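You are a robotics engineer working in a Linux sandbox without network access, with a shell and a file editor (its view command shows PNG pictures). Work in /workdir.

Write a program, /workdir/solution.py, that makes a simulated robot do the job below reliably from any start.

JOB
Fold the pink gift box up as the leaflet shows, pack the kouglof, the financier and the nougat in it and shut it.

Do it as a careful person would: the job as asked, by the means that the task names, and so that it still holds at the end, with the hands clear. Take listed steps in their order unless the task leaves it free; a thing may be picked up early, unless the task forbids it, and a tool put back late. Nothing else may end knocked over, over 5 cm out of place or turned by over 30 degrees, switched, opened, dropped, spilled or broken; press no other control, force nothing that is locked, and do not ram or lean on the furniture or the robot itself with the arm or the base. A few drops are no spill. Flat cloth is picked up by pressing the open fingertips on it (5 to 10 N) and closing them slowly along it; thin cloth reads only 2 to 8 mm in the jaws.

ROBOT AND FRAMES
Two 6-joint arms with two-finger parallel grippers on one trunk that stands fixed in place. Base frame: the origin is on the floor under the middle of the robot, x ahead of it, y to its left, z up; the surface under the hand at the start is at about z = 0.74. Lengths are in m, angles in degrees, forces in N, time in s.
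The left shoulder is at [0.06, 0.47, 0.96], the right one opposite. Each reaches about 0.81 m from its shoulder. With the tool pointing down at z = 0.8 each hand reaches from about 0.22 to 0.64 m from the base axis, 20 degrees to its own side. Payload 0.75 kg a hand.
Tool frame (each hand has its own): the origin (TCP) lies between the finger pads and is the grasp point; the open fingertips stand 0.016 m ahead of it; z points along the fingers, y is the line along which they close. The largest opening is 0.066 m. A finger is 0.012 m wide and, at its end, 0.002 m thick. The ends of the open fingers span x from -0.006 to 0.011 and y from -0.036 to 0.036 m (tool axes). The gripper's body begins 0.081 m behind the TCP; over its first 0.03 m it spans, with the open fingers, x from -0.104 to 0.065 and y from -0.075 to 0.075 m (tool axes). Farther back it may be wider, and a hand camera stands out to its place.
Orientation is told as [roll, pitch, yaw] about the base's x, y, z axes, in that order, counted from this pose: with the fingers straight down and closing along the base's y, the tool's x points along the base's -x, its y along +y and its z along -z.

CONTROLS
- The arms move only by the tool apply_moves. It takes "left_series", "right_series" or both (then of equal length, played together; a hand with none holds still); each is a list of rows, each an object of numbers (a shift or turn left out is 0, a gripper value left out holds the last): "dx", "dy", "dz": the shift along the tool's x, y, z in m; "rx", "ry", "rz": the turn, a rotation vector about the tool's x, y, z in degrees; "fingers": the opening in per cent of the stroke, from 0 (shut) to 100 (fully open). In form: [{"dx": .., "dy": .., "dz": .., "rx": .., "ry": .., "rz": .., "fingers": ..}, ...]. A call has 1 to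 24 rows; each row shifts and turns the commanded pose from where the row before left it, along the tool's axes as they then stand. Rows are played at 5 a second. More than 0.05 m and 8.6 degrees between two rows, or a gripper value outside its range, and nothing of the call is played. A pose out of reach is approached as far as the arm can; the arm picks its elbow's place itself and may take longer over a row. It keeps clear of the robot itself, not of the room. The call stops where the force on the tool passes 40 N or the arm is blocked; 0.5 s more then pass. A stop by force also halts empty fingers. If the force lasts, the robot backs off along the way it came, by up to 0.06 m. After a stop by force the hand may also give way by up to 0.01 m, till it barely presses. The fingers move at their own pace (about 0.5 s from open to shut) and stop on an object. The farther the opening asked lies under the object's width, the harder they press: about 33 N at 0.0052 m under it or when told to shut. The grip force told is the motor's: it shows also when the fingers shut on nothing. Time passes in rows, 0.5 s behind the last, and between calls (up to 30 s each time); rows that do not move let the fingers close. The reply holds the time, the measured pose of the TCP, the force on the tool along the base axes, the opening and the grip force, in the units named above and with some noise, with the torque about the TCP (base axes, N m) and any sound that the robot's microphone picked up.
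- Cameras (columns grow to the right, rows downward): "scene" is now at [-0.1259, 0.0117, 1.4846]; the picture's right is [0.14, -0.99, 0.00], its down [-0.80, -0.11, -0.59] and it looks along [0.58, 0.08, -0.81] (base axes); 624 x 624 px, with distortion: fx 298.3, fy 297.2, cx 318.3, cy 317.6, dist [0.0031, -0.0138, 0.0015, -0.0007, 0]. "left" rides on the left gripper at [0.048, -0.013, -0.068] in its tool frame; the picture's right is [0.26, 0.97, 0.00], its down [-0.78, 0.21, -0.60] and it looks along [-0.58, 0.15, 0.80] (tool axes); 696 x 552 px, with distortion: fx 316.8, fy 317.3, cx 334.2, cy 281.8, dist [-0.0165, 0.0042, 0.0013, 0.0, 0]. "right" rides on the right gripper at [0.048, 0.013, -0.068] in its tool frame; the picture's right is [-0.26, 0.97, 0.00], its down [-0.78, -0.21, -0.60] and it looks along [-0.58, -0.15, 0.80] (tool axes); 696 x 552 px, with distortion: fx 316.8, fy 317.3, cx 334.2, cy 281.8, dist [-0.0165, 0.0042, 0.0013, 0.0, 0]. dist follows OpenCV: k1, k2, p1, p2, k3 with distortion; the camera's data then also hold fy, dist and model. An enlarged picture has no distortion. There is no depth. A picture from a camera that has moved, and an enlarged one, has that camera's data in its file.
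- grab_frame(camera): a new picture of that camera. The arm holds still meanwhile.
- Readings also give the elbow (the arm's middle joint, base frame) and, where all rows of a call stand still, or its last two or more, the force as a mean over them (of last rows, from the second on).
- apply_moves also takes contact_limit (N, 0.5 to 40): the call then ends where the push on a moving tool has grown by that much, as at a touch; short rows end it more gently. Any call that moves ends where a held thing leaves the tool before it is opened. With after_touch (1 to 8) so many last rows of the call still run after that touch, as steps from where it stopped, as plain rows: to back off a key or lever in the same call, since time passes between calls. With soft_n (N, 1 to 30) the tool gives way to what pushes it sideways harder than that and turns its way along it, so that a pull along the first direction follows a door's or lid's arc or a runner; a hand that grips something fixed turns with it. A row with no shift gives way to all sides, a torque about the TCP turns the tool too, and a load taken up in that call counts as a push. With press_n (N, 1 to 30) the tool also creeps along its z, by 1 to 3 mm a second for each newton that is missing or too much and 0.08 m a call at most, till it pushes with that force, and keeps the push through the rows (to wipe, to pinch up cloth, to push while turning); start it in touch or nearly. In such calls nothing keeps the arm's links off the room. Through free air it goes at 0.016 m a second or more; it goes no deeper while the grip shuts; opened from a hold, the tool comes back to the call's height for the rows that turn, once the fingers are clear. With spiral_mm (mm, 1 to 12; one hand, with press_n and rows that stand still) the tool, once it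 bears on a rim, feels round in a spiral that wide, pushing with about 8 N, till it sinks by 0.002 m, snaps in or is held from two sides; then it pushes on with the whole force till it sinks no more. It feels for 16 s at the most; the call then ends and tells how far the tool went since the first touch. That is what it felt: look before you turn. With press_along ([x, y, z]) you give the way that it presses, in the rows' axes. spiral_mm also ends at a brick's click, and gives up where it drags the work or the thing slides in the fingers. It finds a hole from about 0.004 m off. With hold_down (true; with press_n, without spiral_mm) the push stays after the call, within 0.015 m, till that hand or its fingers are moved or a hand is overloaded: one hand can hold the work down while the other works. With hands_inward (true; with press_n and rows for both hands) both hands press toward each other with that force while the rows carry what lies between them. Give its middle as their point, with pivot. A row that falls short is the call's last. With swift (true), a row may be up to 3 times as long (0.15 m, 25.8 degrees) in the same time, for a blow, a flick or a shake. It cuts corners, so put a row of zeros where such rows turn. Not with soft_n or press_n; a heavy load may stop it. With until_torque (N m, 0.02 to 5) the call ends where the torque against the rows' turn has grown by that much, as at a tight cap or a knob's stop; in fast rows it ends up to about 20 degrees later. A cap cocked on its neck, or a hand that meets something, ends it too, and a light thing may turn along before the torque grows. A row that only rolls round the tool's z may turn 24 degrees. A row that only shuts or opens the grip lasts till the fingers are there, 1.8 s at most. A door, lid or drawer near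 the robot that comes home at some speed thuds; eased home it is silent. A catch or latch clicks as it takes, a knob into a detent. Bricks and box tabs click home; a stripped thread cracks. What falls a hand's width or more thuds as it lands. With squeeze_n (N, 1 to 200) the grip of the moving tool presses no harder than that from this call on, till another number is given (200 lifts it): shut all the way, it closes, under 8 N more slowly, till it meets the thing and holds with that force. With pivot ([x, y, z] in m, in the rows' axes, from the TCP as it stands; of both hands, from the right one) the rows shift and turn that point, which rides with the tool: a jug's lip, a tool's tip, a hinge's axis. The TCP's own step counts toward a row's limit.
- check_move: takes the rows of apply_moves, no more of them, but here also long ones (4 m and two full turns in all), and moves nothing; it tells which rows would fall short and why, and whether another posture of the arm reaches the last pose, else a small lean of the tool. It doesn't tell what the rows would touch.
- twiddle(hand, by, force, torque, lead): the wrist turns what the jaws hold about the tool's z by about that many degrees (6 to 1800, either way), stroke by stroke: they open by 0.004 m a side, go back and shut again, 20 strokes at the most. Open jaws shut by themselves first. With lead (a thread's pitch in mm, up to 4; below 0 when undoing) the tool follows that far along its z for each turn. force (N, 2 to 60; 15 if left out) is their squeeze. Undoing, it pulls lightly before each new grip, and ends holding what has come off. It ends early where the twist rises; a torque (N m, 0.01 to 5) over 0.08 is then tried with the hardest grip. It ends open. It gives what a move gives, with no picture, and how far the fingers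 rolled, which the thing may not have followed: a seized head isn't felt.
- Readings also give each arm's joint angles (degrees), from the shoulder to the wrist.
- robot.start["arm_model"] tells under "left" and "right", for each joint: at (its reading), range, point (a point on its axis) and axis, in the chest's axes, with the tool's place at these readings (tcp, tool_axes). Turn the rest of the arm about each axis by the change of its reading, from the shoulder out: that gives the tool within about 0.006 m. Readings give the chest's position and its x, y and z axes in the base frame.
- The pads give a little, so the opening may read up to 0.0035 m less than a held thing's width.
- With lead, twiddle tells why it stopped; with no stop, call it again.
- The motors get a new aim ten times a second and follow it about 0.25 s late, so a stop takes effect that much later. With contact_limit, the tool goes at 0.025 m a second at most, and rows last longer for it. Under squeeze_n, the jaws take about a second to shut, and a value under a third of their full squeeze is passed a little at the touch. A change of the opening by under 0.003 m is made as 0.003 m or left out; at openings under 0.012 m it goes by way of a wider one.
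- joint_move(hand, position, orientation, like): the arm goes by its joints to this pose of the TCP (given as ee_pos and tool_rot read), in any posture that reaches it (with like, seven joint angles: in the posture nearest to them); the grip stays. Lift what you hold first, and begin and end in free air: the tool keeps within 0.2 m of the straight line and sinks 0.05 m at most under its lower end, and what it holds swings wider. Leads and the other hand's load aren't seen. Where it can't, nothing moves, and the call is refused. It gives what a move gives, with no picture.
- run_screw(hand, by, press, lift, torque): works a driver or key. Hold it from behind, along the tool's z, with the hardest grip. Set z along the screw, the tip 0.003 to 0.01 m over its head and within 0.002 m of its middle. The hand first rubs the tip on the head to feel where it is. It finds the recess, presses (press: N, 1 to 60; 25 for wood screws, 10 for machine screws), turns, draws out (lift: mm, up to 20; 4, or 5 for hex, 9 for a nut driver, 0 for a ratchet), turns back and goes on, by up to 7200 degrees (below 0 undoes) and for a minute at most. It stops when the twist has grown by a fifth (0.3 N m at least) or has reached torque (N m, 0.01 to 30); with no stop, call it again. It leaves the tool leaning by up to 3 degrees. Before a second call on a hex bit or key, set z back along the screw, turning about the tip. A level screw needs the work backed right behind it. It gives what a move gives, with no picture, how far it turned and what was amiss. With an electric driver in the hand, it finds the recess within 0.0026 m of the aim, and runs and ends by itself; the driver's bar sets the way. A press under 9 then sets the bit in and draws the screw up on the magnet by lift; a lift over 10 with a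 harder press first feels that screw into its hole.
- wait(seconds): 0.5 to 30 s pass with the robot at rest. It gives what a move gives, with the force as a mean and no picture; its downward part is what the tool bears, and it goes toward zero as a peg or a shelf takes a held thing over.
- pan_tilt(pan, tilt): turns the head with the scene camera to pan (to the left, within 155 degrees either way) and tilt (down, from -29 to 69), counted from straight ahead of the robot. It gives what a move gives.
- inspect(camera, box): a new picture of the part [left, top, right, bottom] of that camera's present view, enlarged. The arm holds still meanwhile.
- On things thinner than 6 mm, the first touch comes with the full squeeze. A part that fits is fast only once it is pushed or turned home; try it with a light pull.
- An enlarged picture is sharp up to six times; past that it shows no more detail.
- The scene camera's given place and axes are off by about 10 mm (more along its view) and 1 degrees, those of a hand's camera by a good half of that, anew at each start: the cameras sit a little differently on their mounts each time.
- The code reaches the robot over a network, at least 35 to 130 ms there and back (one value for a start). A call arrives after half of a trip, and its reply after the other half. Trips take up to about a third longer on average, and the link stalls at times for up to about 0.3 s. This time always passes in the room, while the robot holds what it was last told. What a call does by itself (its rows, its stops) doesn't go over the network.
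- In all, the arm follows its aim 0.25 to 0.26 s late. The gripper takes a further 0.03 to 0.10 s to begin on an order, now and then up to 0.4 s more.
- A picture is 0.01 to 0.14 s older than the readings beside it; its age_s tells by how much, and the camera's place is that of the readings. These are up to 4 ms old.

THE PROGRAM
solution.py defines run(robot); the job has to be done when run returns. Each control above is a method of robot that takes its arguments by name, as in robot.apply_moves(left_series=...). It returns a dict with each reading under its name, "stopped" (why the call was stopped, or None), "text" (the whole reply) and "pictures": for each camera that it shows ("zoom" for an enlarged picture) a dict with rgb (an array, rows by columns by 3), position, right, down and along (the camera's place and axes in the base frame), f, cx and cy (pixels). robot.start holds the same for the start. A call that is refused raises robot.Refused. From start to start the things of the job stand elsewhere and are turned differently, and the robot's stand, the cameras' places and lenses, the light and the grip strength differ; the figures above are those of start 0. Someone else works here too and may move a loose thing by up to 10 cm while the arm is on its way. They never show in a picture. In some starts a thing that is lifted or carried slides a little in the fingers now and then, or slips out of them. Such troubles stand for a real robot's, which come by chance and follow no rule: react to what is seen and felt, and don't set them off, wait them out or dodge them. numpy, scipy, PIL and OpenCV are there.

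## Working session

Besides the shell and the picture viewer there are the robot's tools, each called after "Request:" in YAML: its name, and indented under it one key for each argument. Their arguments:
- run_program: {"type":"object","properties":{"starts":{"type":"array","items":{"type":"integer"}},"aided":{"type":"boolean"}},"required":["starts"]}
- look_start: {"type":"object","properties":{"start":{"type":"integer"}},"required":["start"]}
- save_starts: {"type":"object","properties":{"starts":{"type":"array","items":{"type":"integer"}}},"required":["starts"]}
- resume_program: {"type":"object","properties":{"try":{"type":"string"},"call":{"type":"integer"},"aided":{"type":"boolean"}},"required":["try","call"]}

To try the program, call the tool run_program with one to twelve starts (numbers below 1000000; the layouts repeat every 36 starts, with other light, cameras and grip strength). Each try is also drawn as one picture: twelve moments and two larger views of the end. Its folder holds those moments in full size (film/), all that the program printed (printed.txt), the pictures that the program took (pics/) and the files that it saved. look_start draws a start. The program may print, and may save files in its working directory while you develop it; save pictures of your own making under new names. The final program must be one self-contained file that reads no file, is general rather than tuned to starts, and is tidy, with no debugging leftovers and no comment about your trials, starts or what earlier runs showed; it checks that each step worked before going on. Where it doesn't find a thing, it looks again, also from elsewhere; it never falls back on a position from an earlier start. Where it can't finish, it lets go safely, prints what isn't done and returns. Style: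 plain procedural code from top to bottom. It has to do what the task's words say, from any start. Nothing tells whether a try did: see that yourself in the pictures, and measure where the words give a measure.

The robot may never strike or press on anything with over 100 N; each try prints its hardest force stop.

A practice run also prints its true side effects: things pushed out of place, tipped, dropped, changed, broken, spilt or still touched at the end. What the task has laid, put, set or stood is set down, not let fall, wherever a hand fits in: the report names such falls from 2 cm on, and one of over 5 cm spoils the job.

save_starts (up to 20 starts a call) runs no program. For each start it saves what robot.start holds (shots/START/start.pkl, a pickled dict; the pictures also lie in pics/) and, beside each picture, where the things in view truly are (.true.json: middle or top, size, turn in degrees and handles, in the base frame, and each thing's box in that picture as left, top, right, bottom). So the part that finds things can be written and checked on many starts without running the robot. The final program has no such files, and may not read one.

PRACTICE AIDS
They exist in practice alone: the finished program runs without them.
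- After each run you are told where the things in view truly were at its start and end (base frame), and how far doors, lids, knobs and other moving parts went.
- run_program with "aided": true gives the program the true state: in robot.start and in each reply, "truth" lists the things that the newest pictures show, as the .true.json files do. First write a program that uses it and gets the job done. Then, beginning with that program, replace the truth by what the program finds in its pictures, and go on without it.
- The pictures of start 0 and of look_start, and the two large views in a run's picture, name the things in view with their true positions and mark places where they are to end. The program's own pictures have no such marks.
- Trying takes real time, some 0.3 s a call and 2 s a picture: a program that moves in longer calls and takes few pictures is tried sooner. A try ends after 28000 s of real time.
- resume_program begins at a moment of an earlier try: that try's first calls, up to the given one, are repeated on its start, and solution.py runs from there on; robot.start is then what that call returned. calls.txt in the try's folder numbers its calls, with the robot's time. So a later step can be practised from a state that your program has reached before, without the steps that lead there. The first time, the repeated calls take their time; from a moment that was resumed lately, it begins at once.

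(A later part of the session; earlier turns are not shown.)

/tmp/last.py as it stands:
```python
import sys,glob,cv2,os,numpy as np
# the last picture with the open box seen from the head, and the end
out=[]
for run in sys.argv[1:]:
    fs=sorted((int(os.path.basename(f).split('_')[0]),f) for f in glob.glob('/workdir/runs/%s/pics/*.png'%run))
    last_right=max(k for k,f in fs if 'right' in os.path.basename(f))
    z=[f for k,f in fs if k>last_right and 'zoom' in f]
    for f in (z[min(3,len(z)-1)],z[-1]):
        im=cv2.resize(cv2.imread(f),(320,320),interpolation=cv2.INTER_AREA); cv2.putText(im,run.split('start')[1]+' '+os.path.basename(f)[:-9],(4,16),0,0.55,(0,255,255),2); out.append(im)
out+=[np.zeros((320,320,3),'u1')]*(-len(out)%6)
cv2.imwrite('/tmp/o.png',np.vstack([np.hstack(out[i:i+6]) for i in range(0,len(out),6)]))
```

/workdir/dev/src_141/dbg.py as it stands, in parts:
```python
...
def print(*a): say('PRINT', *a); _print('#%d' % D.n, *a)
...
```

View /tmp/o.png

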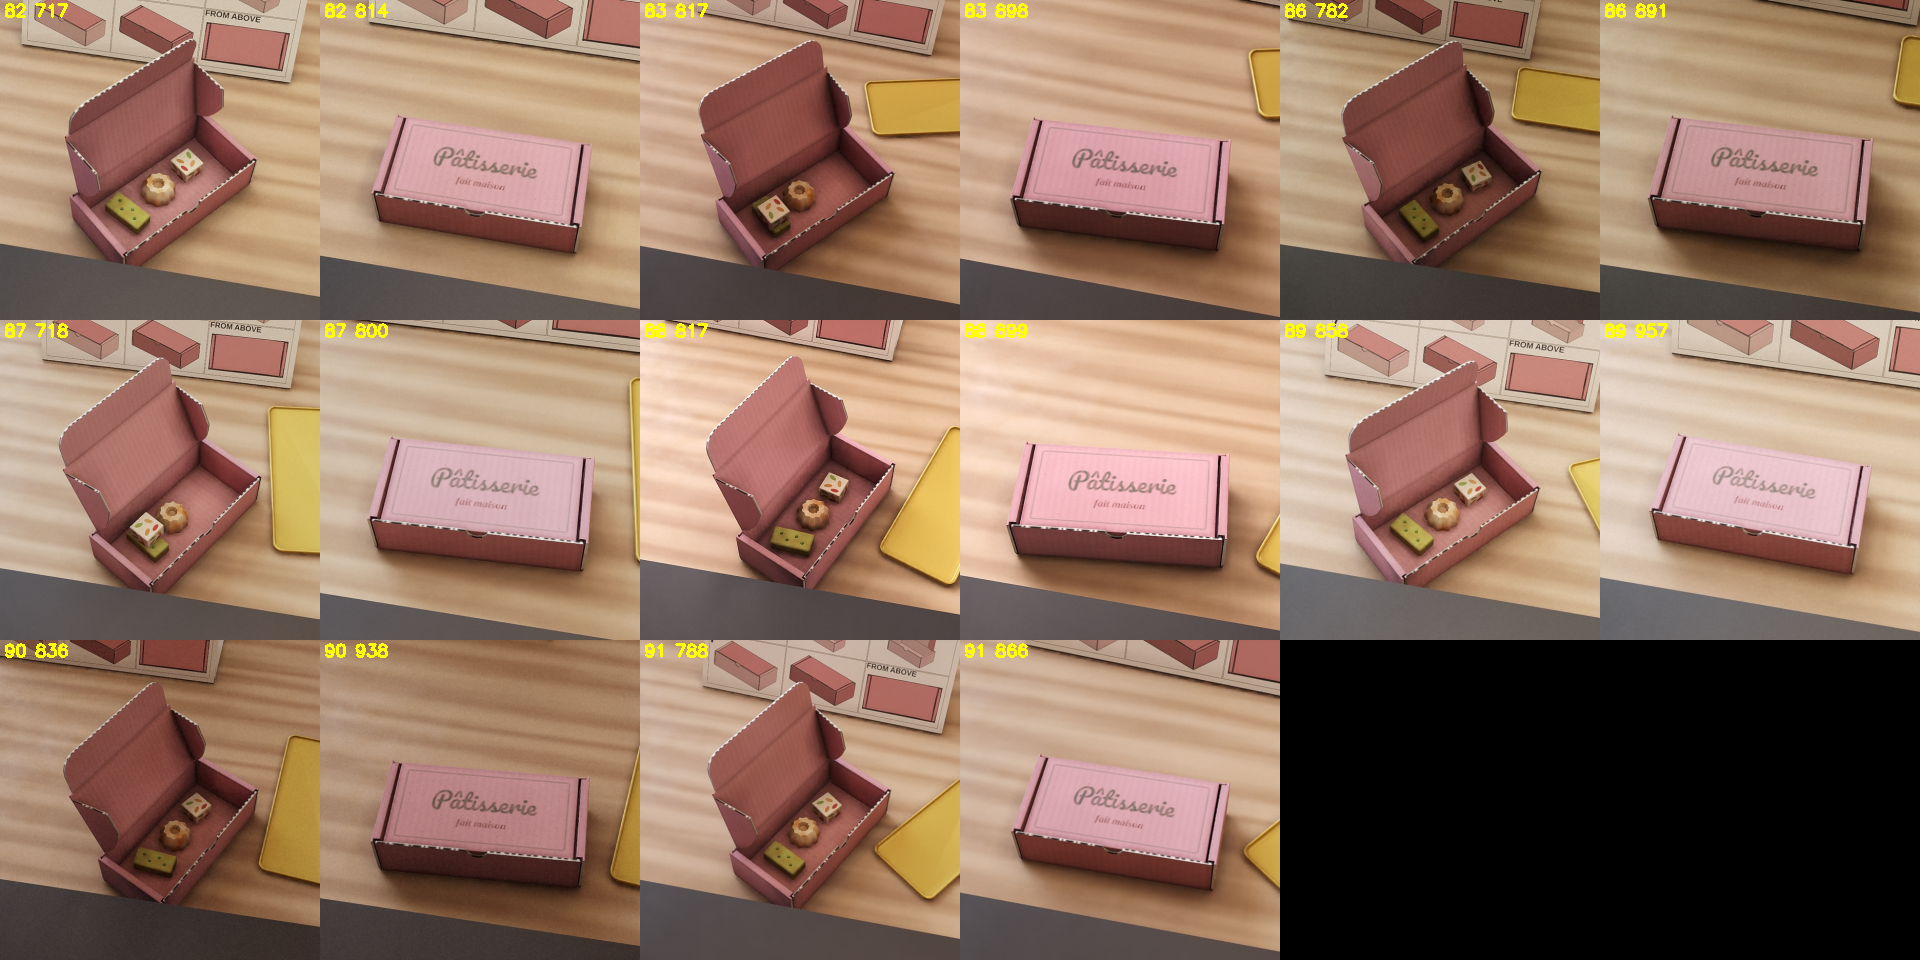

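```bash
cd /workdir; d=$(ls -d */141_start84* 141_start84* 2>/dev/null | head -1); echo $d; cat $d/printed.txt | tail -40; sed -n 1790,2010p solution.py
```

```text
runs/141_start84
While packing the cakes: the kouglof is not in sight.
Not done: packing the cakes, shutting the box (the kouglof is not in sight).
    look({"lid": (-50, 10), "flap": (0, 80)})


# ---------------------------------------------------------------- carrying, packing and shutting

PLACES = {"kouglof": (2, 13), "financier": (-52, 11), "nougat": (54, 15)}
LIKENESS = {"kouglof": 0.6, "financier": 0.8, "nougat": 0.84}


def grip(hand, newtons):
    """Shut the fingers gently until they hold what is between them."""
    state.arms[hand].opening = 0
    move(hand, *[here(hand)] * 4, squeeze_n=newtons)


def carry(goal):
    """Pinch the front wall, or the lid's flap as long as that wall is down, and slide the box to a new place."""
    name = "front" if "front" in state.standing else "flap"
    clear_hands()
    look({"front": (65, 98)} if name == "front" else {"lid": (-45, 30), "flap": (-10, 36)})
    way = route(goal)

    def pinch(u, tilt, camera, steeper):
        if name == "front":
            return key(at(u, -51.5 - 32 * cos(state.box["front"]), 32), stance(180, tilt, camera), 0)
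        angles = [state.box[hinge] for hinge in ("back", "lid", "flap")]
        w = crease_frame("back", u, camera, tilt * cos(180 - camera))
        return w(chain_point(*zip((57.8, 99.7, 24), angles)), sum(angles) + steeper, 0)

    def plan(*how):
        track = carried(pinch(*how), way[::2])
        return [backed(pinch(*how), 50), backed(track[-1], 50)] + track

    choices = (-40, 40), (0, 15), (180, 0), (0, 14) if name == "flap" else (0,)
    keys = plan(*easiest("left", plan, *choices, ignore=[name], way=way[::2]))[2:]
    arrive("left", key(*keys[0].pose, 34), 50, 0)
    grip("left", 12)
    if gap("left") < 0.8:
        raise Trouble("the card is not between the fingers")
    move("left", *keys[1:], keys[-1], step=12, angle=4)
    state.box.update(zip(("x", "y", "yaw"), goal))
    move("left", *[key(*keys[-1].pose, 24)] * 2, backed(key(*keys[-1].pose, 24), 50), squeeze_n=200)
    clear_hands()
    look()


def inside_box(foot):
    """Whether a cake's foot is on the box's floor."""
    u, v, _ = (foot - at(0, 0, 0)) @ turn(Z, state.box["yaw"])
    return abs(u) < 95 and abs(v) < 48


def sighted(view, name, near, reach):
    """Whether a picture shows a cake within `reach` of a place or where it last was; if so, its place is noted."""
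    cakes = [match_cake(view, name, match_cake(view, name, vec(*near[:2], DISH_TOP), reach).foot, 8)]
    if name in state.cakes:
        cakes.append(match_cake(view, name, state.cakes[name].foot, 14))
        cakes[-1].quality += 0.11
    cake = max(cakes, key=lambda cake: cake.quality)
    if cake.quality > LIKENESS[name]:
        state.cakes[name] = cake
    return cake.quality > LIKENESS[name]


def overlook(point):
    """A picture by the right hand's camera of a place on the table."""
    def plan(azimuth, tilt, spin):
        axes = tool_axes(direction(azimuth, tilt), direction(spin, 90))
        return [key(point - 120 * axes @ unit((-0.3, 0, 0.95)), axes, OPEN)]

    travel("right", plan(*easiest("right", plan, range(0, 360, 45), (15, 30), range(0, 360, 90)))[0])
    view = photograph("right")
    clear_hands()
    return view


def find_cake(name):
    """Look for a cake where it last was, on the dish and in the box, by the head and then by the hand, and at last all around."""
    def from_head(near):
        return close_up(rectangle(vec(*near[:2], DISH_TOP), 250, 250, 0), 40)

    likely = [state.dish.mean(0), at(0, 0, 0)]
    last = [state.cakes[name].foot] if name in state.cakes else []
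    around = [vec(x, y, TABLE) for x in (340, 540) for y in (-300, -100, 100, 300)]
    for picture, places in ((from_head, last + likely), (overlook, likely), (from_head, around)):
        if any(sighted(picture(near), name, near, 125) for near in places):
            return state.cakes[name]
    raise Trouble("the %s is not in sight" % name)


def cake_points(name):
    cake, (length, width, height) = state.cakes[name], CAKES[name]
    points = np.concatenate([filled(cake.foot + Z * z, length, width, cake.yaw, 6) for z in (height / 2, height)])
    return points[np.hypot(*(points - cake.foot).T[:2]) < (24 if name == "kouglof" else 40)]


def cake_key(foot, azimuth, tilt, flip, opening):
    """The waypoint at which the fingers are around a cake that stands on `foot`."""
    shaft = direction(azimuth, tilt)
    return key(foot + Z * (4 + TIP_HALF_WIDTH * sin(tilt)) - 7 * shaft * (1, 1, 0),
               tool_axes(shaft, flip * direction(azimuth + 90, 90)), opening)


def free_place(name):
    """A cake's own place in the box, or another if that one is taken."""
    feet = [cake.foot for other, cake in state.cakes.items() if other != name]
    return max((at(*PLACES[owner], CARD + 1) for owner in (name, *PLACES)),
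               key=lambda spot: min(42, *(np.linalg.norm(spot - foot) for foot in feet)))


def plan_cake(name):
    """The waypoints at the cake and at its place in the box that leave the hand most room."""
    cake, width, cloud, spot = state.cakes[name], CAKES[name][1], box_points(), free_place(name)
    others = np.concatenate([cake_points(other) for other in state.cakes if other != name] + [np.zeros((0, 3))])

    def best(point, azimuths, tilt, flip, openings):
        keys = [cake_key(point, azimuth, tilt, flip, min(OPEN, width + more)) for azimuth in azimuths for more in openings]
        costs = [strain("right", [k, backed(k, 0, 35), backed(k, 0, 70)], cloud, 12)
                 + 8 * max(0, 5 - distance_to_hand(k, others)) ** 2 - k.opening for k in keys]
        return min(costs), keys[int(np.argmin(costs))]

    grips = cake.yaw + np.arange(0, 360, {"financier": 180, "kouglof": 30, "nougat": 90}[name])
    options = [(a + b + tilt / 2, taken, given) for tilt in range(6, 39, 4) for flip in (1, -1)
               for a, taken in [best(cake.foot, grips, tilt, flip, (20, 14, 9))]
               for b, given in [best(spot, state.box["yaw"] + vec(-90, -80, -100, -70), tilt, flip, (7,))]]
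    return min(options, key=lambda option: option[0])[1:]


def hover_over(name):
    """Bring the right hand over a cake, going by its own camera; return the waypoints for taking and for giving."""
    for height in (50, 50, 75, 35):
        taken, _ = plan_cake(name)
        travel("right", backed(key(*taken.pose, OPEN), 0, height))
        settle("right")
        view, planned = photograph("right"), state.cakes[name]
        for other, known in state.cakes.items():
            sighted(view, other, known.foot, 110)
        if state.cakes[name] is not planned and np.linalg.norm(state.cakes[name].foot - planned.foot) < 15:
            return plan_cake(name)
    raise Trouble("the %s is not under the hand" % name)


def set_down(goal):
    """Lower the cake in the right hand to a waypoint and let go of it."""
    shut = key(*goal.pose, 0)
    travel("right", backed(shut, 0, 76))
    settle("right")
    move("right", backed(shut, 0, 8), step=12)
    settle("right")
    move("right", shut, step=4)
    state.carrying, state.arms["right"].opening = None, goal.opening
    move("right", goal, goal, goal)
    move("right", backed(goal, 0, 76), step=15, squeeze_n=200)


def pack(name):
    """Take a cake and set it down in the box."""
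    hand, width = "right", CAKES[name][1]
    taken, given = hover_over(name)
    travel(hand, backed(taken, 0, 35))
    settle(hand)
    move(hand, taken, step=12)
    settle(hand)
    move(hand, *[key(*taken.pose, width + 8)] * 2)
    for newtons in (2.5, 3.5, 4.5):
        grip(hand, newtons)
        rest(0.5)
        if state.reading["right_finger_force"] > 3.2:
            break
    if gap(hand) < 14:
        raise Trouble("the %s is not between the fingers" % name)
    state.carrying = SimpleNamespace(name=name, width=gap(hand), origin=taken)
    given.opening = min(OPEN, max(given.opening, gap(hand) + 7))
    move(hand, backed(here(hand), 0, 45), step=12)
    set_down(given)
    state.cakes[name].foot = free_place(name)


def hold_wall():
    """Press the box on the table at the top of its right wall, clear of the lid's way."""
    if holding("right", "wall"):
        return
    clear_hands()
    look()
    point = at(100, -15, 61)
    how = easiest("right", lambda *how: [key(point + Z * 5, stance(*how), 0)], (0, -15), (50, 56, 44), (0, 180),
                  folds={"lid": 20}, ignore=["right top", "right outer", "right inner", "right wing"])
    press("right", touching(point, stance(*how)), 20)
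    state.holds["right"] = "wall"
    look()


def look_at_lid():
    """See how the lid stands.  From above, a lid that is ajar looks shut; from the side, the dark inside gives it away."""
    def plan(azimuth, tilt):
        axes = stance(azimuth, tilt, azimuth)
        return [key(at(-70, 0, 75) - axes @ vec(-50, 0, 140), axes, OPEN)]

    def shades(points):
        return sample(view.rgb[..., 0], project(view, points)[None])

    shut, ajar = {"lid": 88, "flap": 92}, {"lid": 50, "flap": 46}
    clear_hands()
    look({"lid": (-50, 93), "flap": (0, 110)}, {"lid": 10, "flap": 60}, ajar, shut)
    seen = {name: state.box[name] for name in shut}
    if seen["lid"] < 30:
        return
    travel("left", plan(*easiest("left", plan, (185, 200, 170), (45, 38, 30)))[0])
    view = photograph("left")
    state.box = read_box(view, {**state.box, **shut}, {"lid": (66, 93)})
    wall = np.median(shades(np.array([at(-110, v, 30) for v in range(-30, 31, 10)])))
    if np.mean(shades(filled(at(0, -30, 60), 160, 20, state.box["yaw"])) < 0.6 * wall) > 0.2:
        state.box.update(seen if seen["lid"] < 62 else ajar)


def shut_lid():
    """Bring the lid down with its front edge between the fingers, which steer the flap in behind the front wall."""
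    lid, flap = min(55, state.box["back"] + state.box["lid"] - 90), state.box["flap"]

    def plan(offset, side, camera):
        w = crease_frame("back", offset, 180, side, camera)
```

```bash
cd /workdir; for s in 83 85 87; do echo "== $s"; cat runs/141_start$s/printed.txt | tail -12; done; ls runs/141_start85 runs/141_start85/film; timeout 60 python3 /tmp/last.py 140_start{72,73,74,75,76,77,78,79,80,81}; cp /tmp/o.png /tmp/o140.png
python3 - <<'E'
from PIL import Image
import glob
fs=sorted(glob.glob('/workdir/runs/141_start85/film/*'))[-4:]
ims=[Image.open(f).convert('RGB') for f in fs]
ims=[i.resize((640,int(640*i.height/i.width))) for i in ims]
h=max(i.height for i in ims)
o=Image.new('RGB',(1280,2*h))
for k,i in enumerate(ims): o.paste(i,(640*(k%2),h*(k//2)))
o.save('/tmp/o85.png'); print(fs)
E
```

```text
== 83
The box is folded, packed and shut.
== 85
While tucking the flap in: the lid does not follow the hand.
While tucking the flap in: the right hand finds no hold.
Not done: shutting the box (the left hand finds no hold).
== 87
The box is folded, packed and shut.
runs/141_start85:
calls.txt
film
film.png
pics
printed.txt
solution.py

runs/141_start85/film:
00_0s.png
01_62s.png
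02_110s.png
03_208s.png
04_404s.png
05_630s.png
06_784s.png
07_1071s.png
08_1475s.png
09_1665s.png
10_1705s.png
11_1750s.png
['/workdir/runs/141_start85/film/08_1475s.png', '/workdir/runs/141_start85/film/09_1665s.png', '/workdir/runs/141_start85/film/10_1705s.png', '/workdir/runs/141_start85/film/11_1750s.png']
```

View /tmp/o140.png

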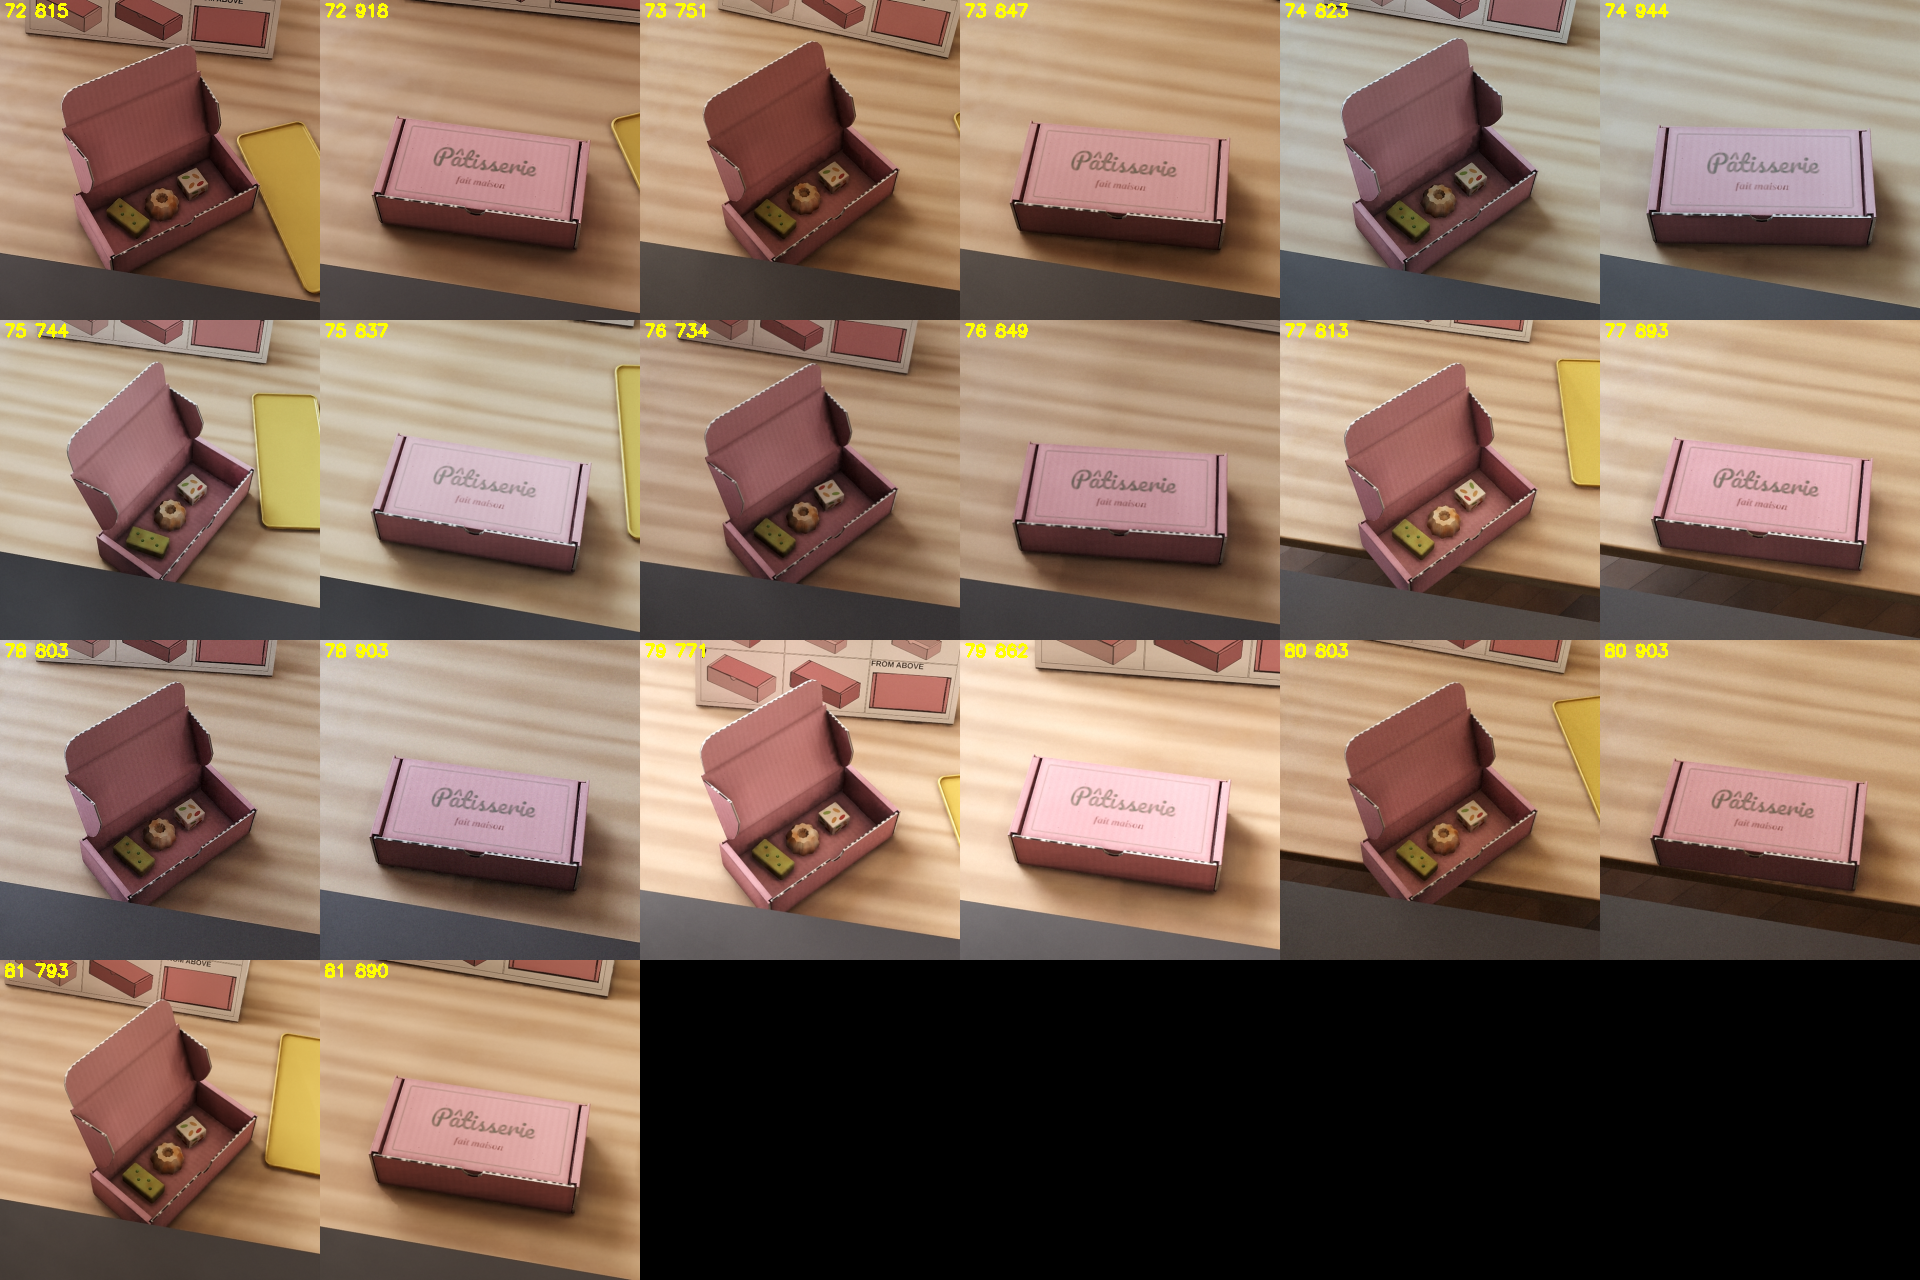

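View /tmp/o85.png

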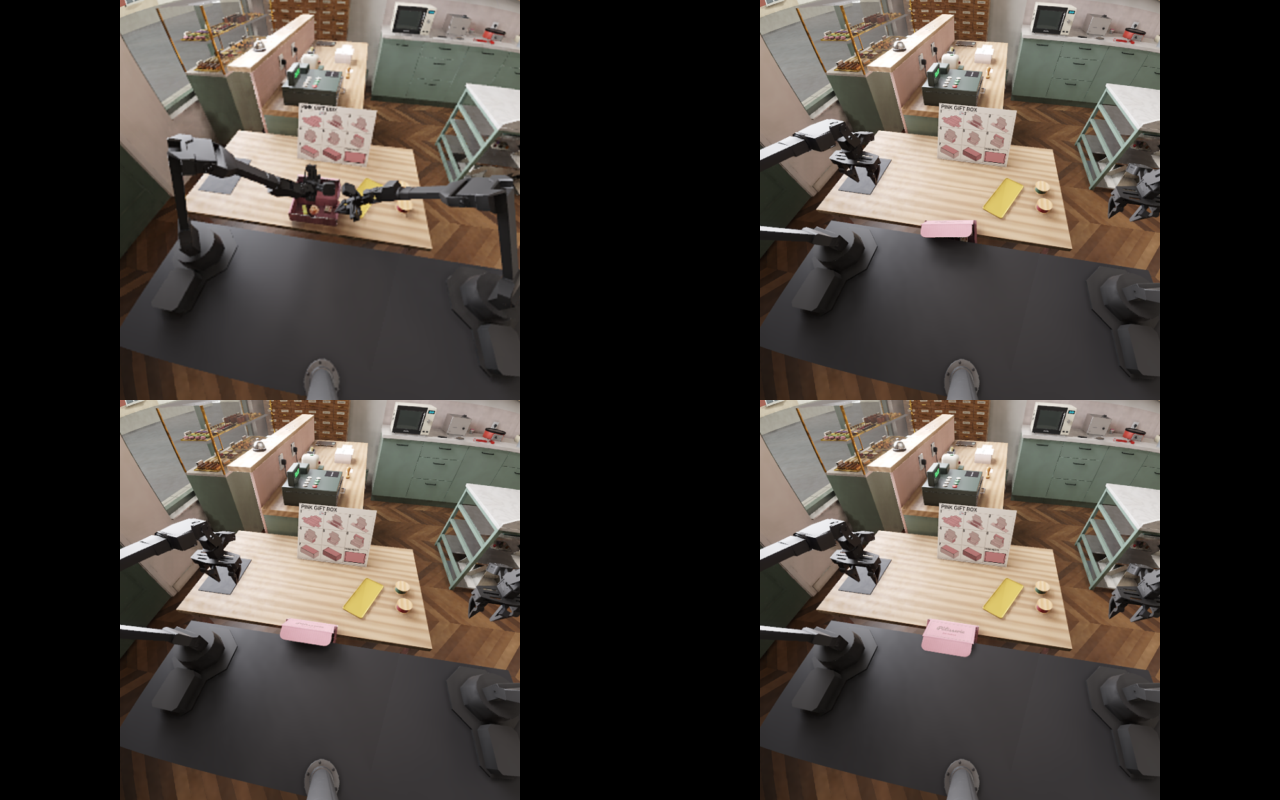

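```bash
cd /workdir; cp dev/solution_140.py solution.py; cmp solution.py runs/140_start81/solution.py && echo "identical to the file run in batch 140"; python3 -m py_compile solution.py && echo compiles; grep -nE "open\(|pickle|truth|imwrite|np\.(load|save)" solution.py
```

```text
identical to the file run in batch 140
compiles
```

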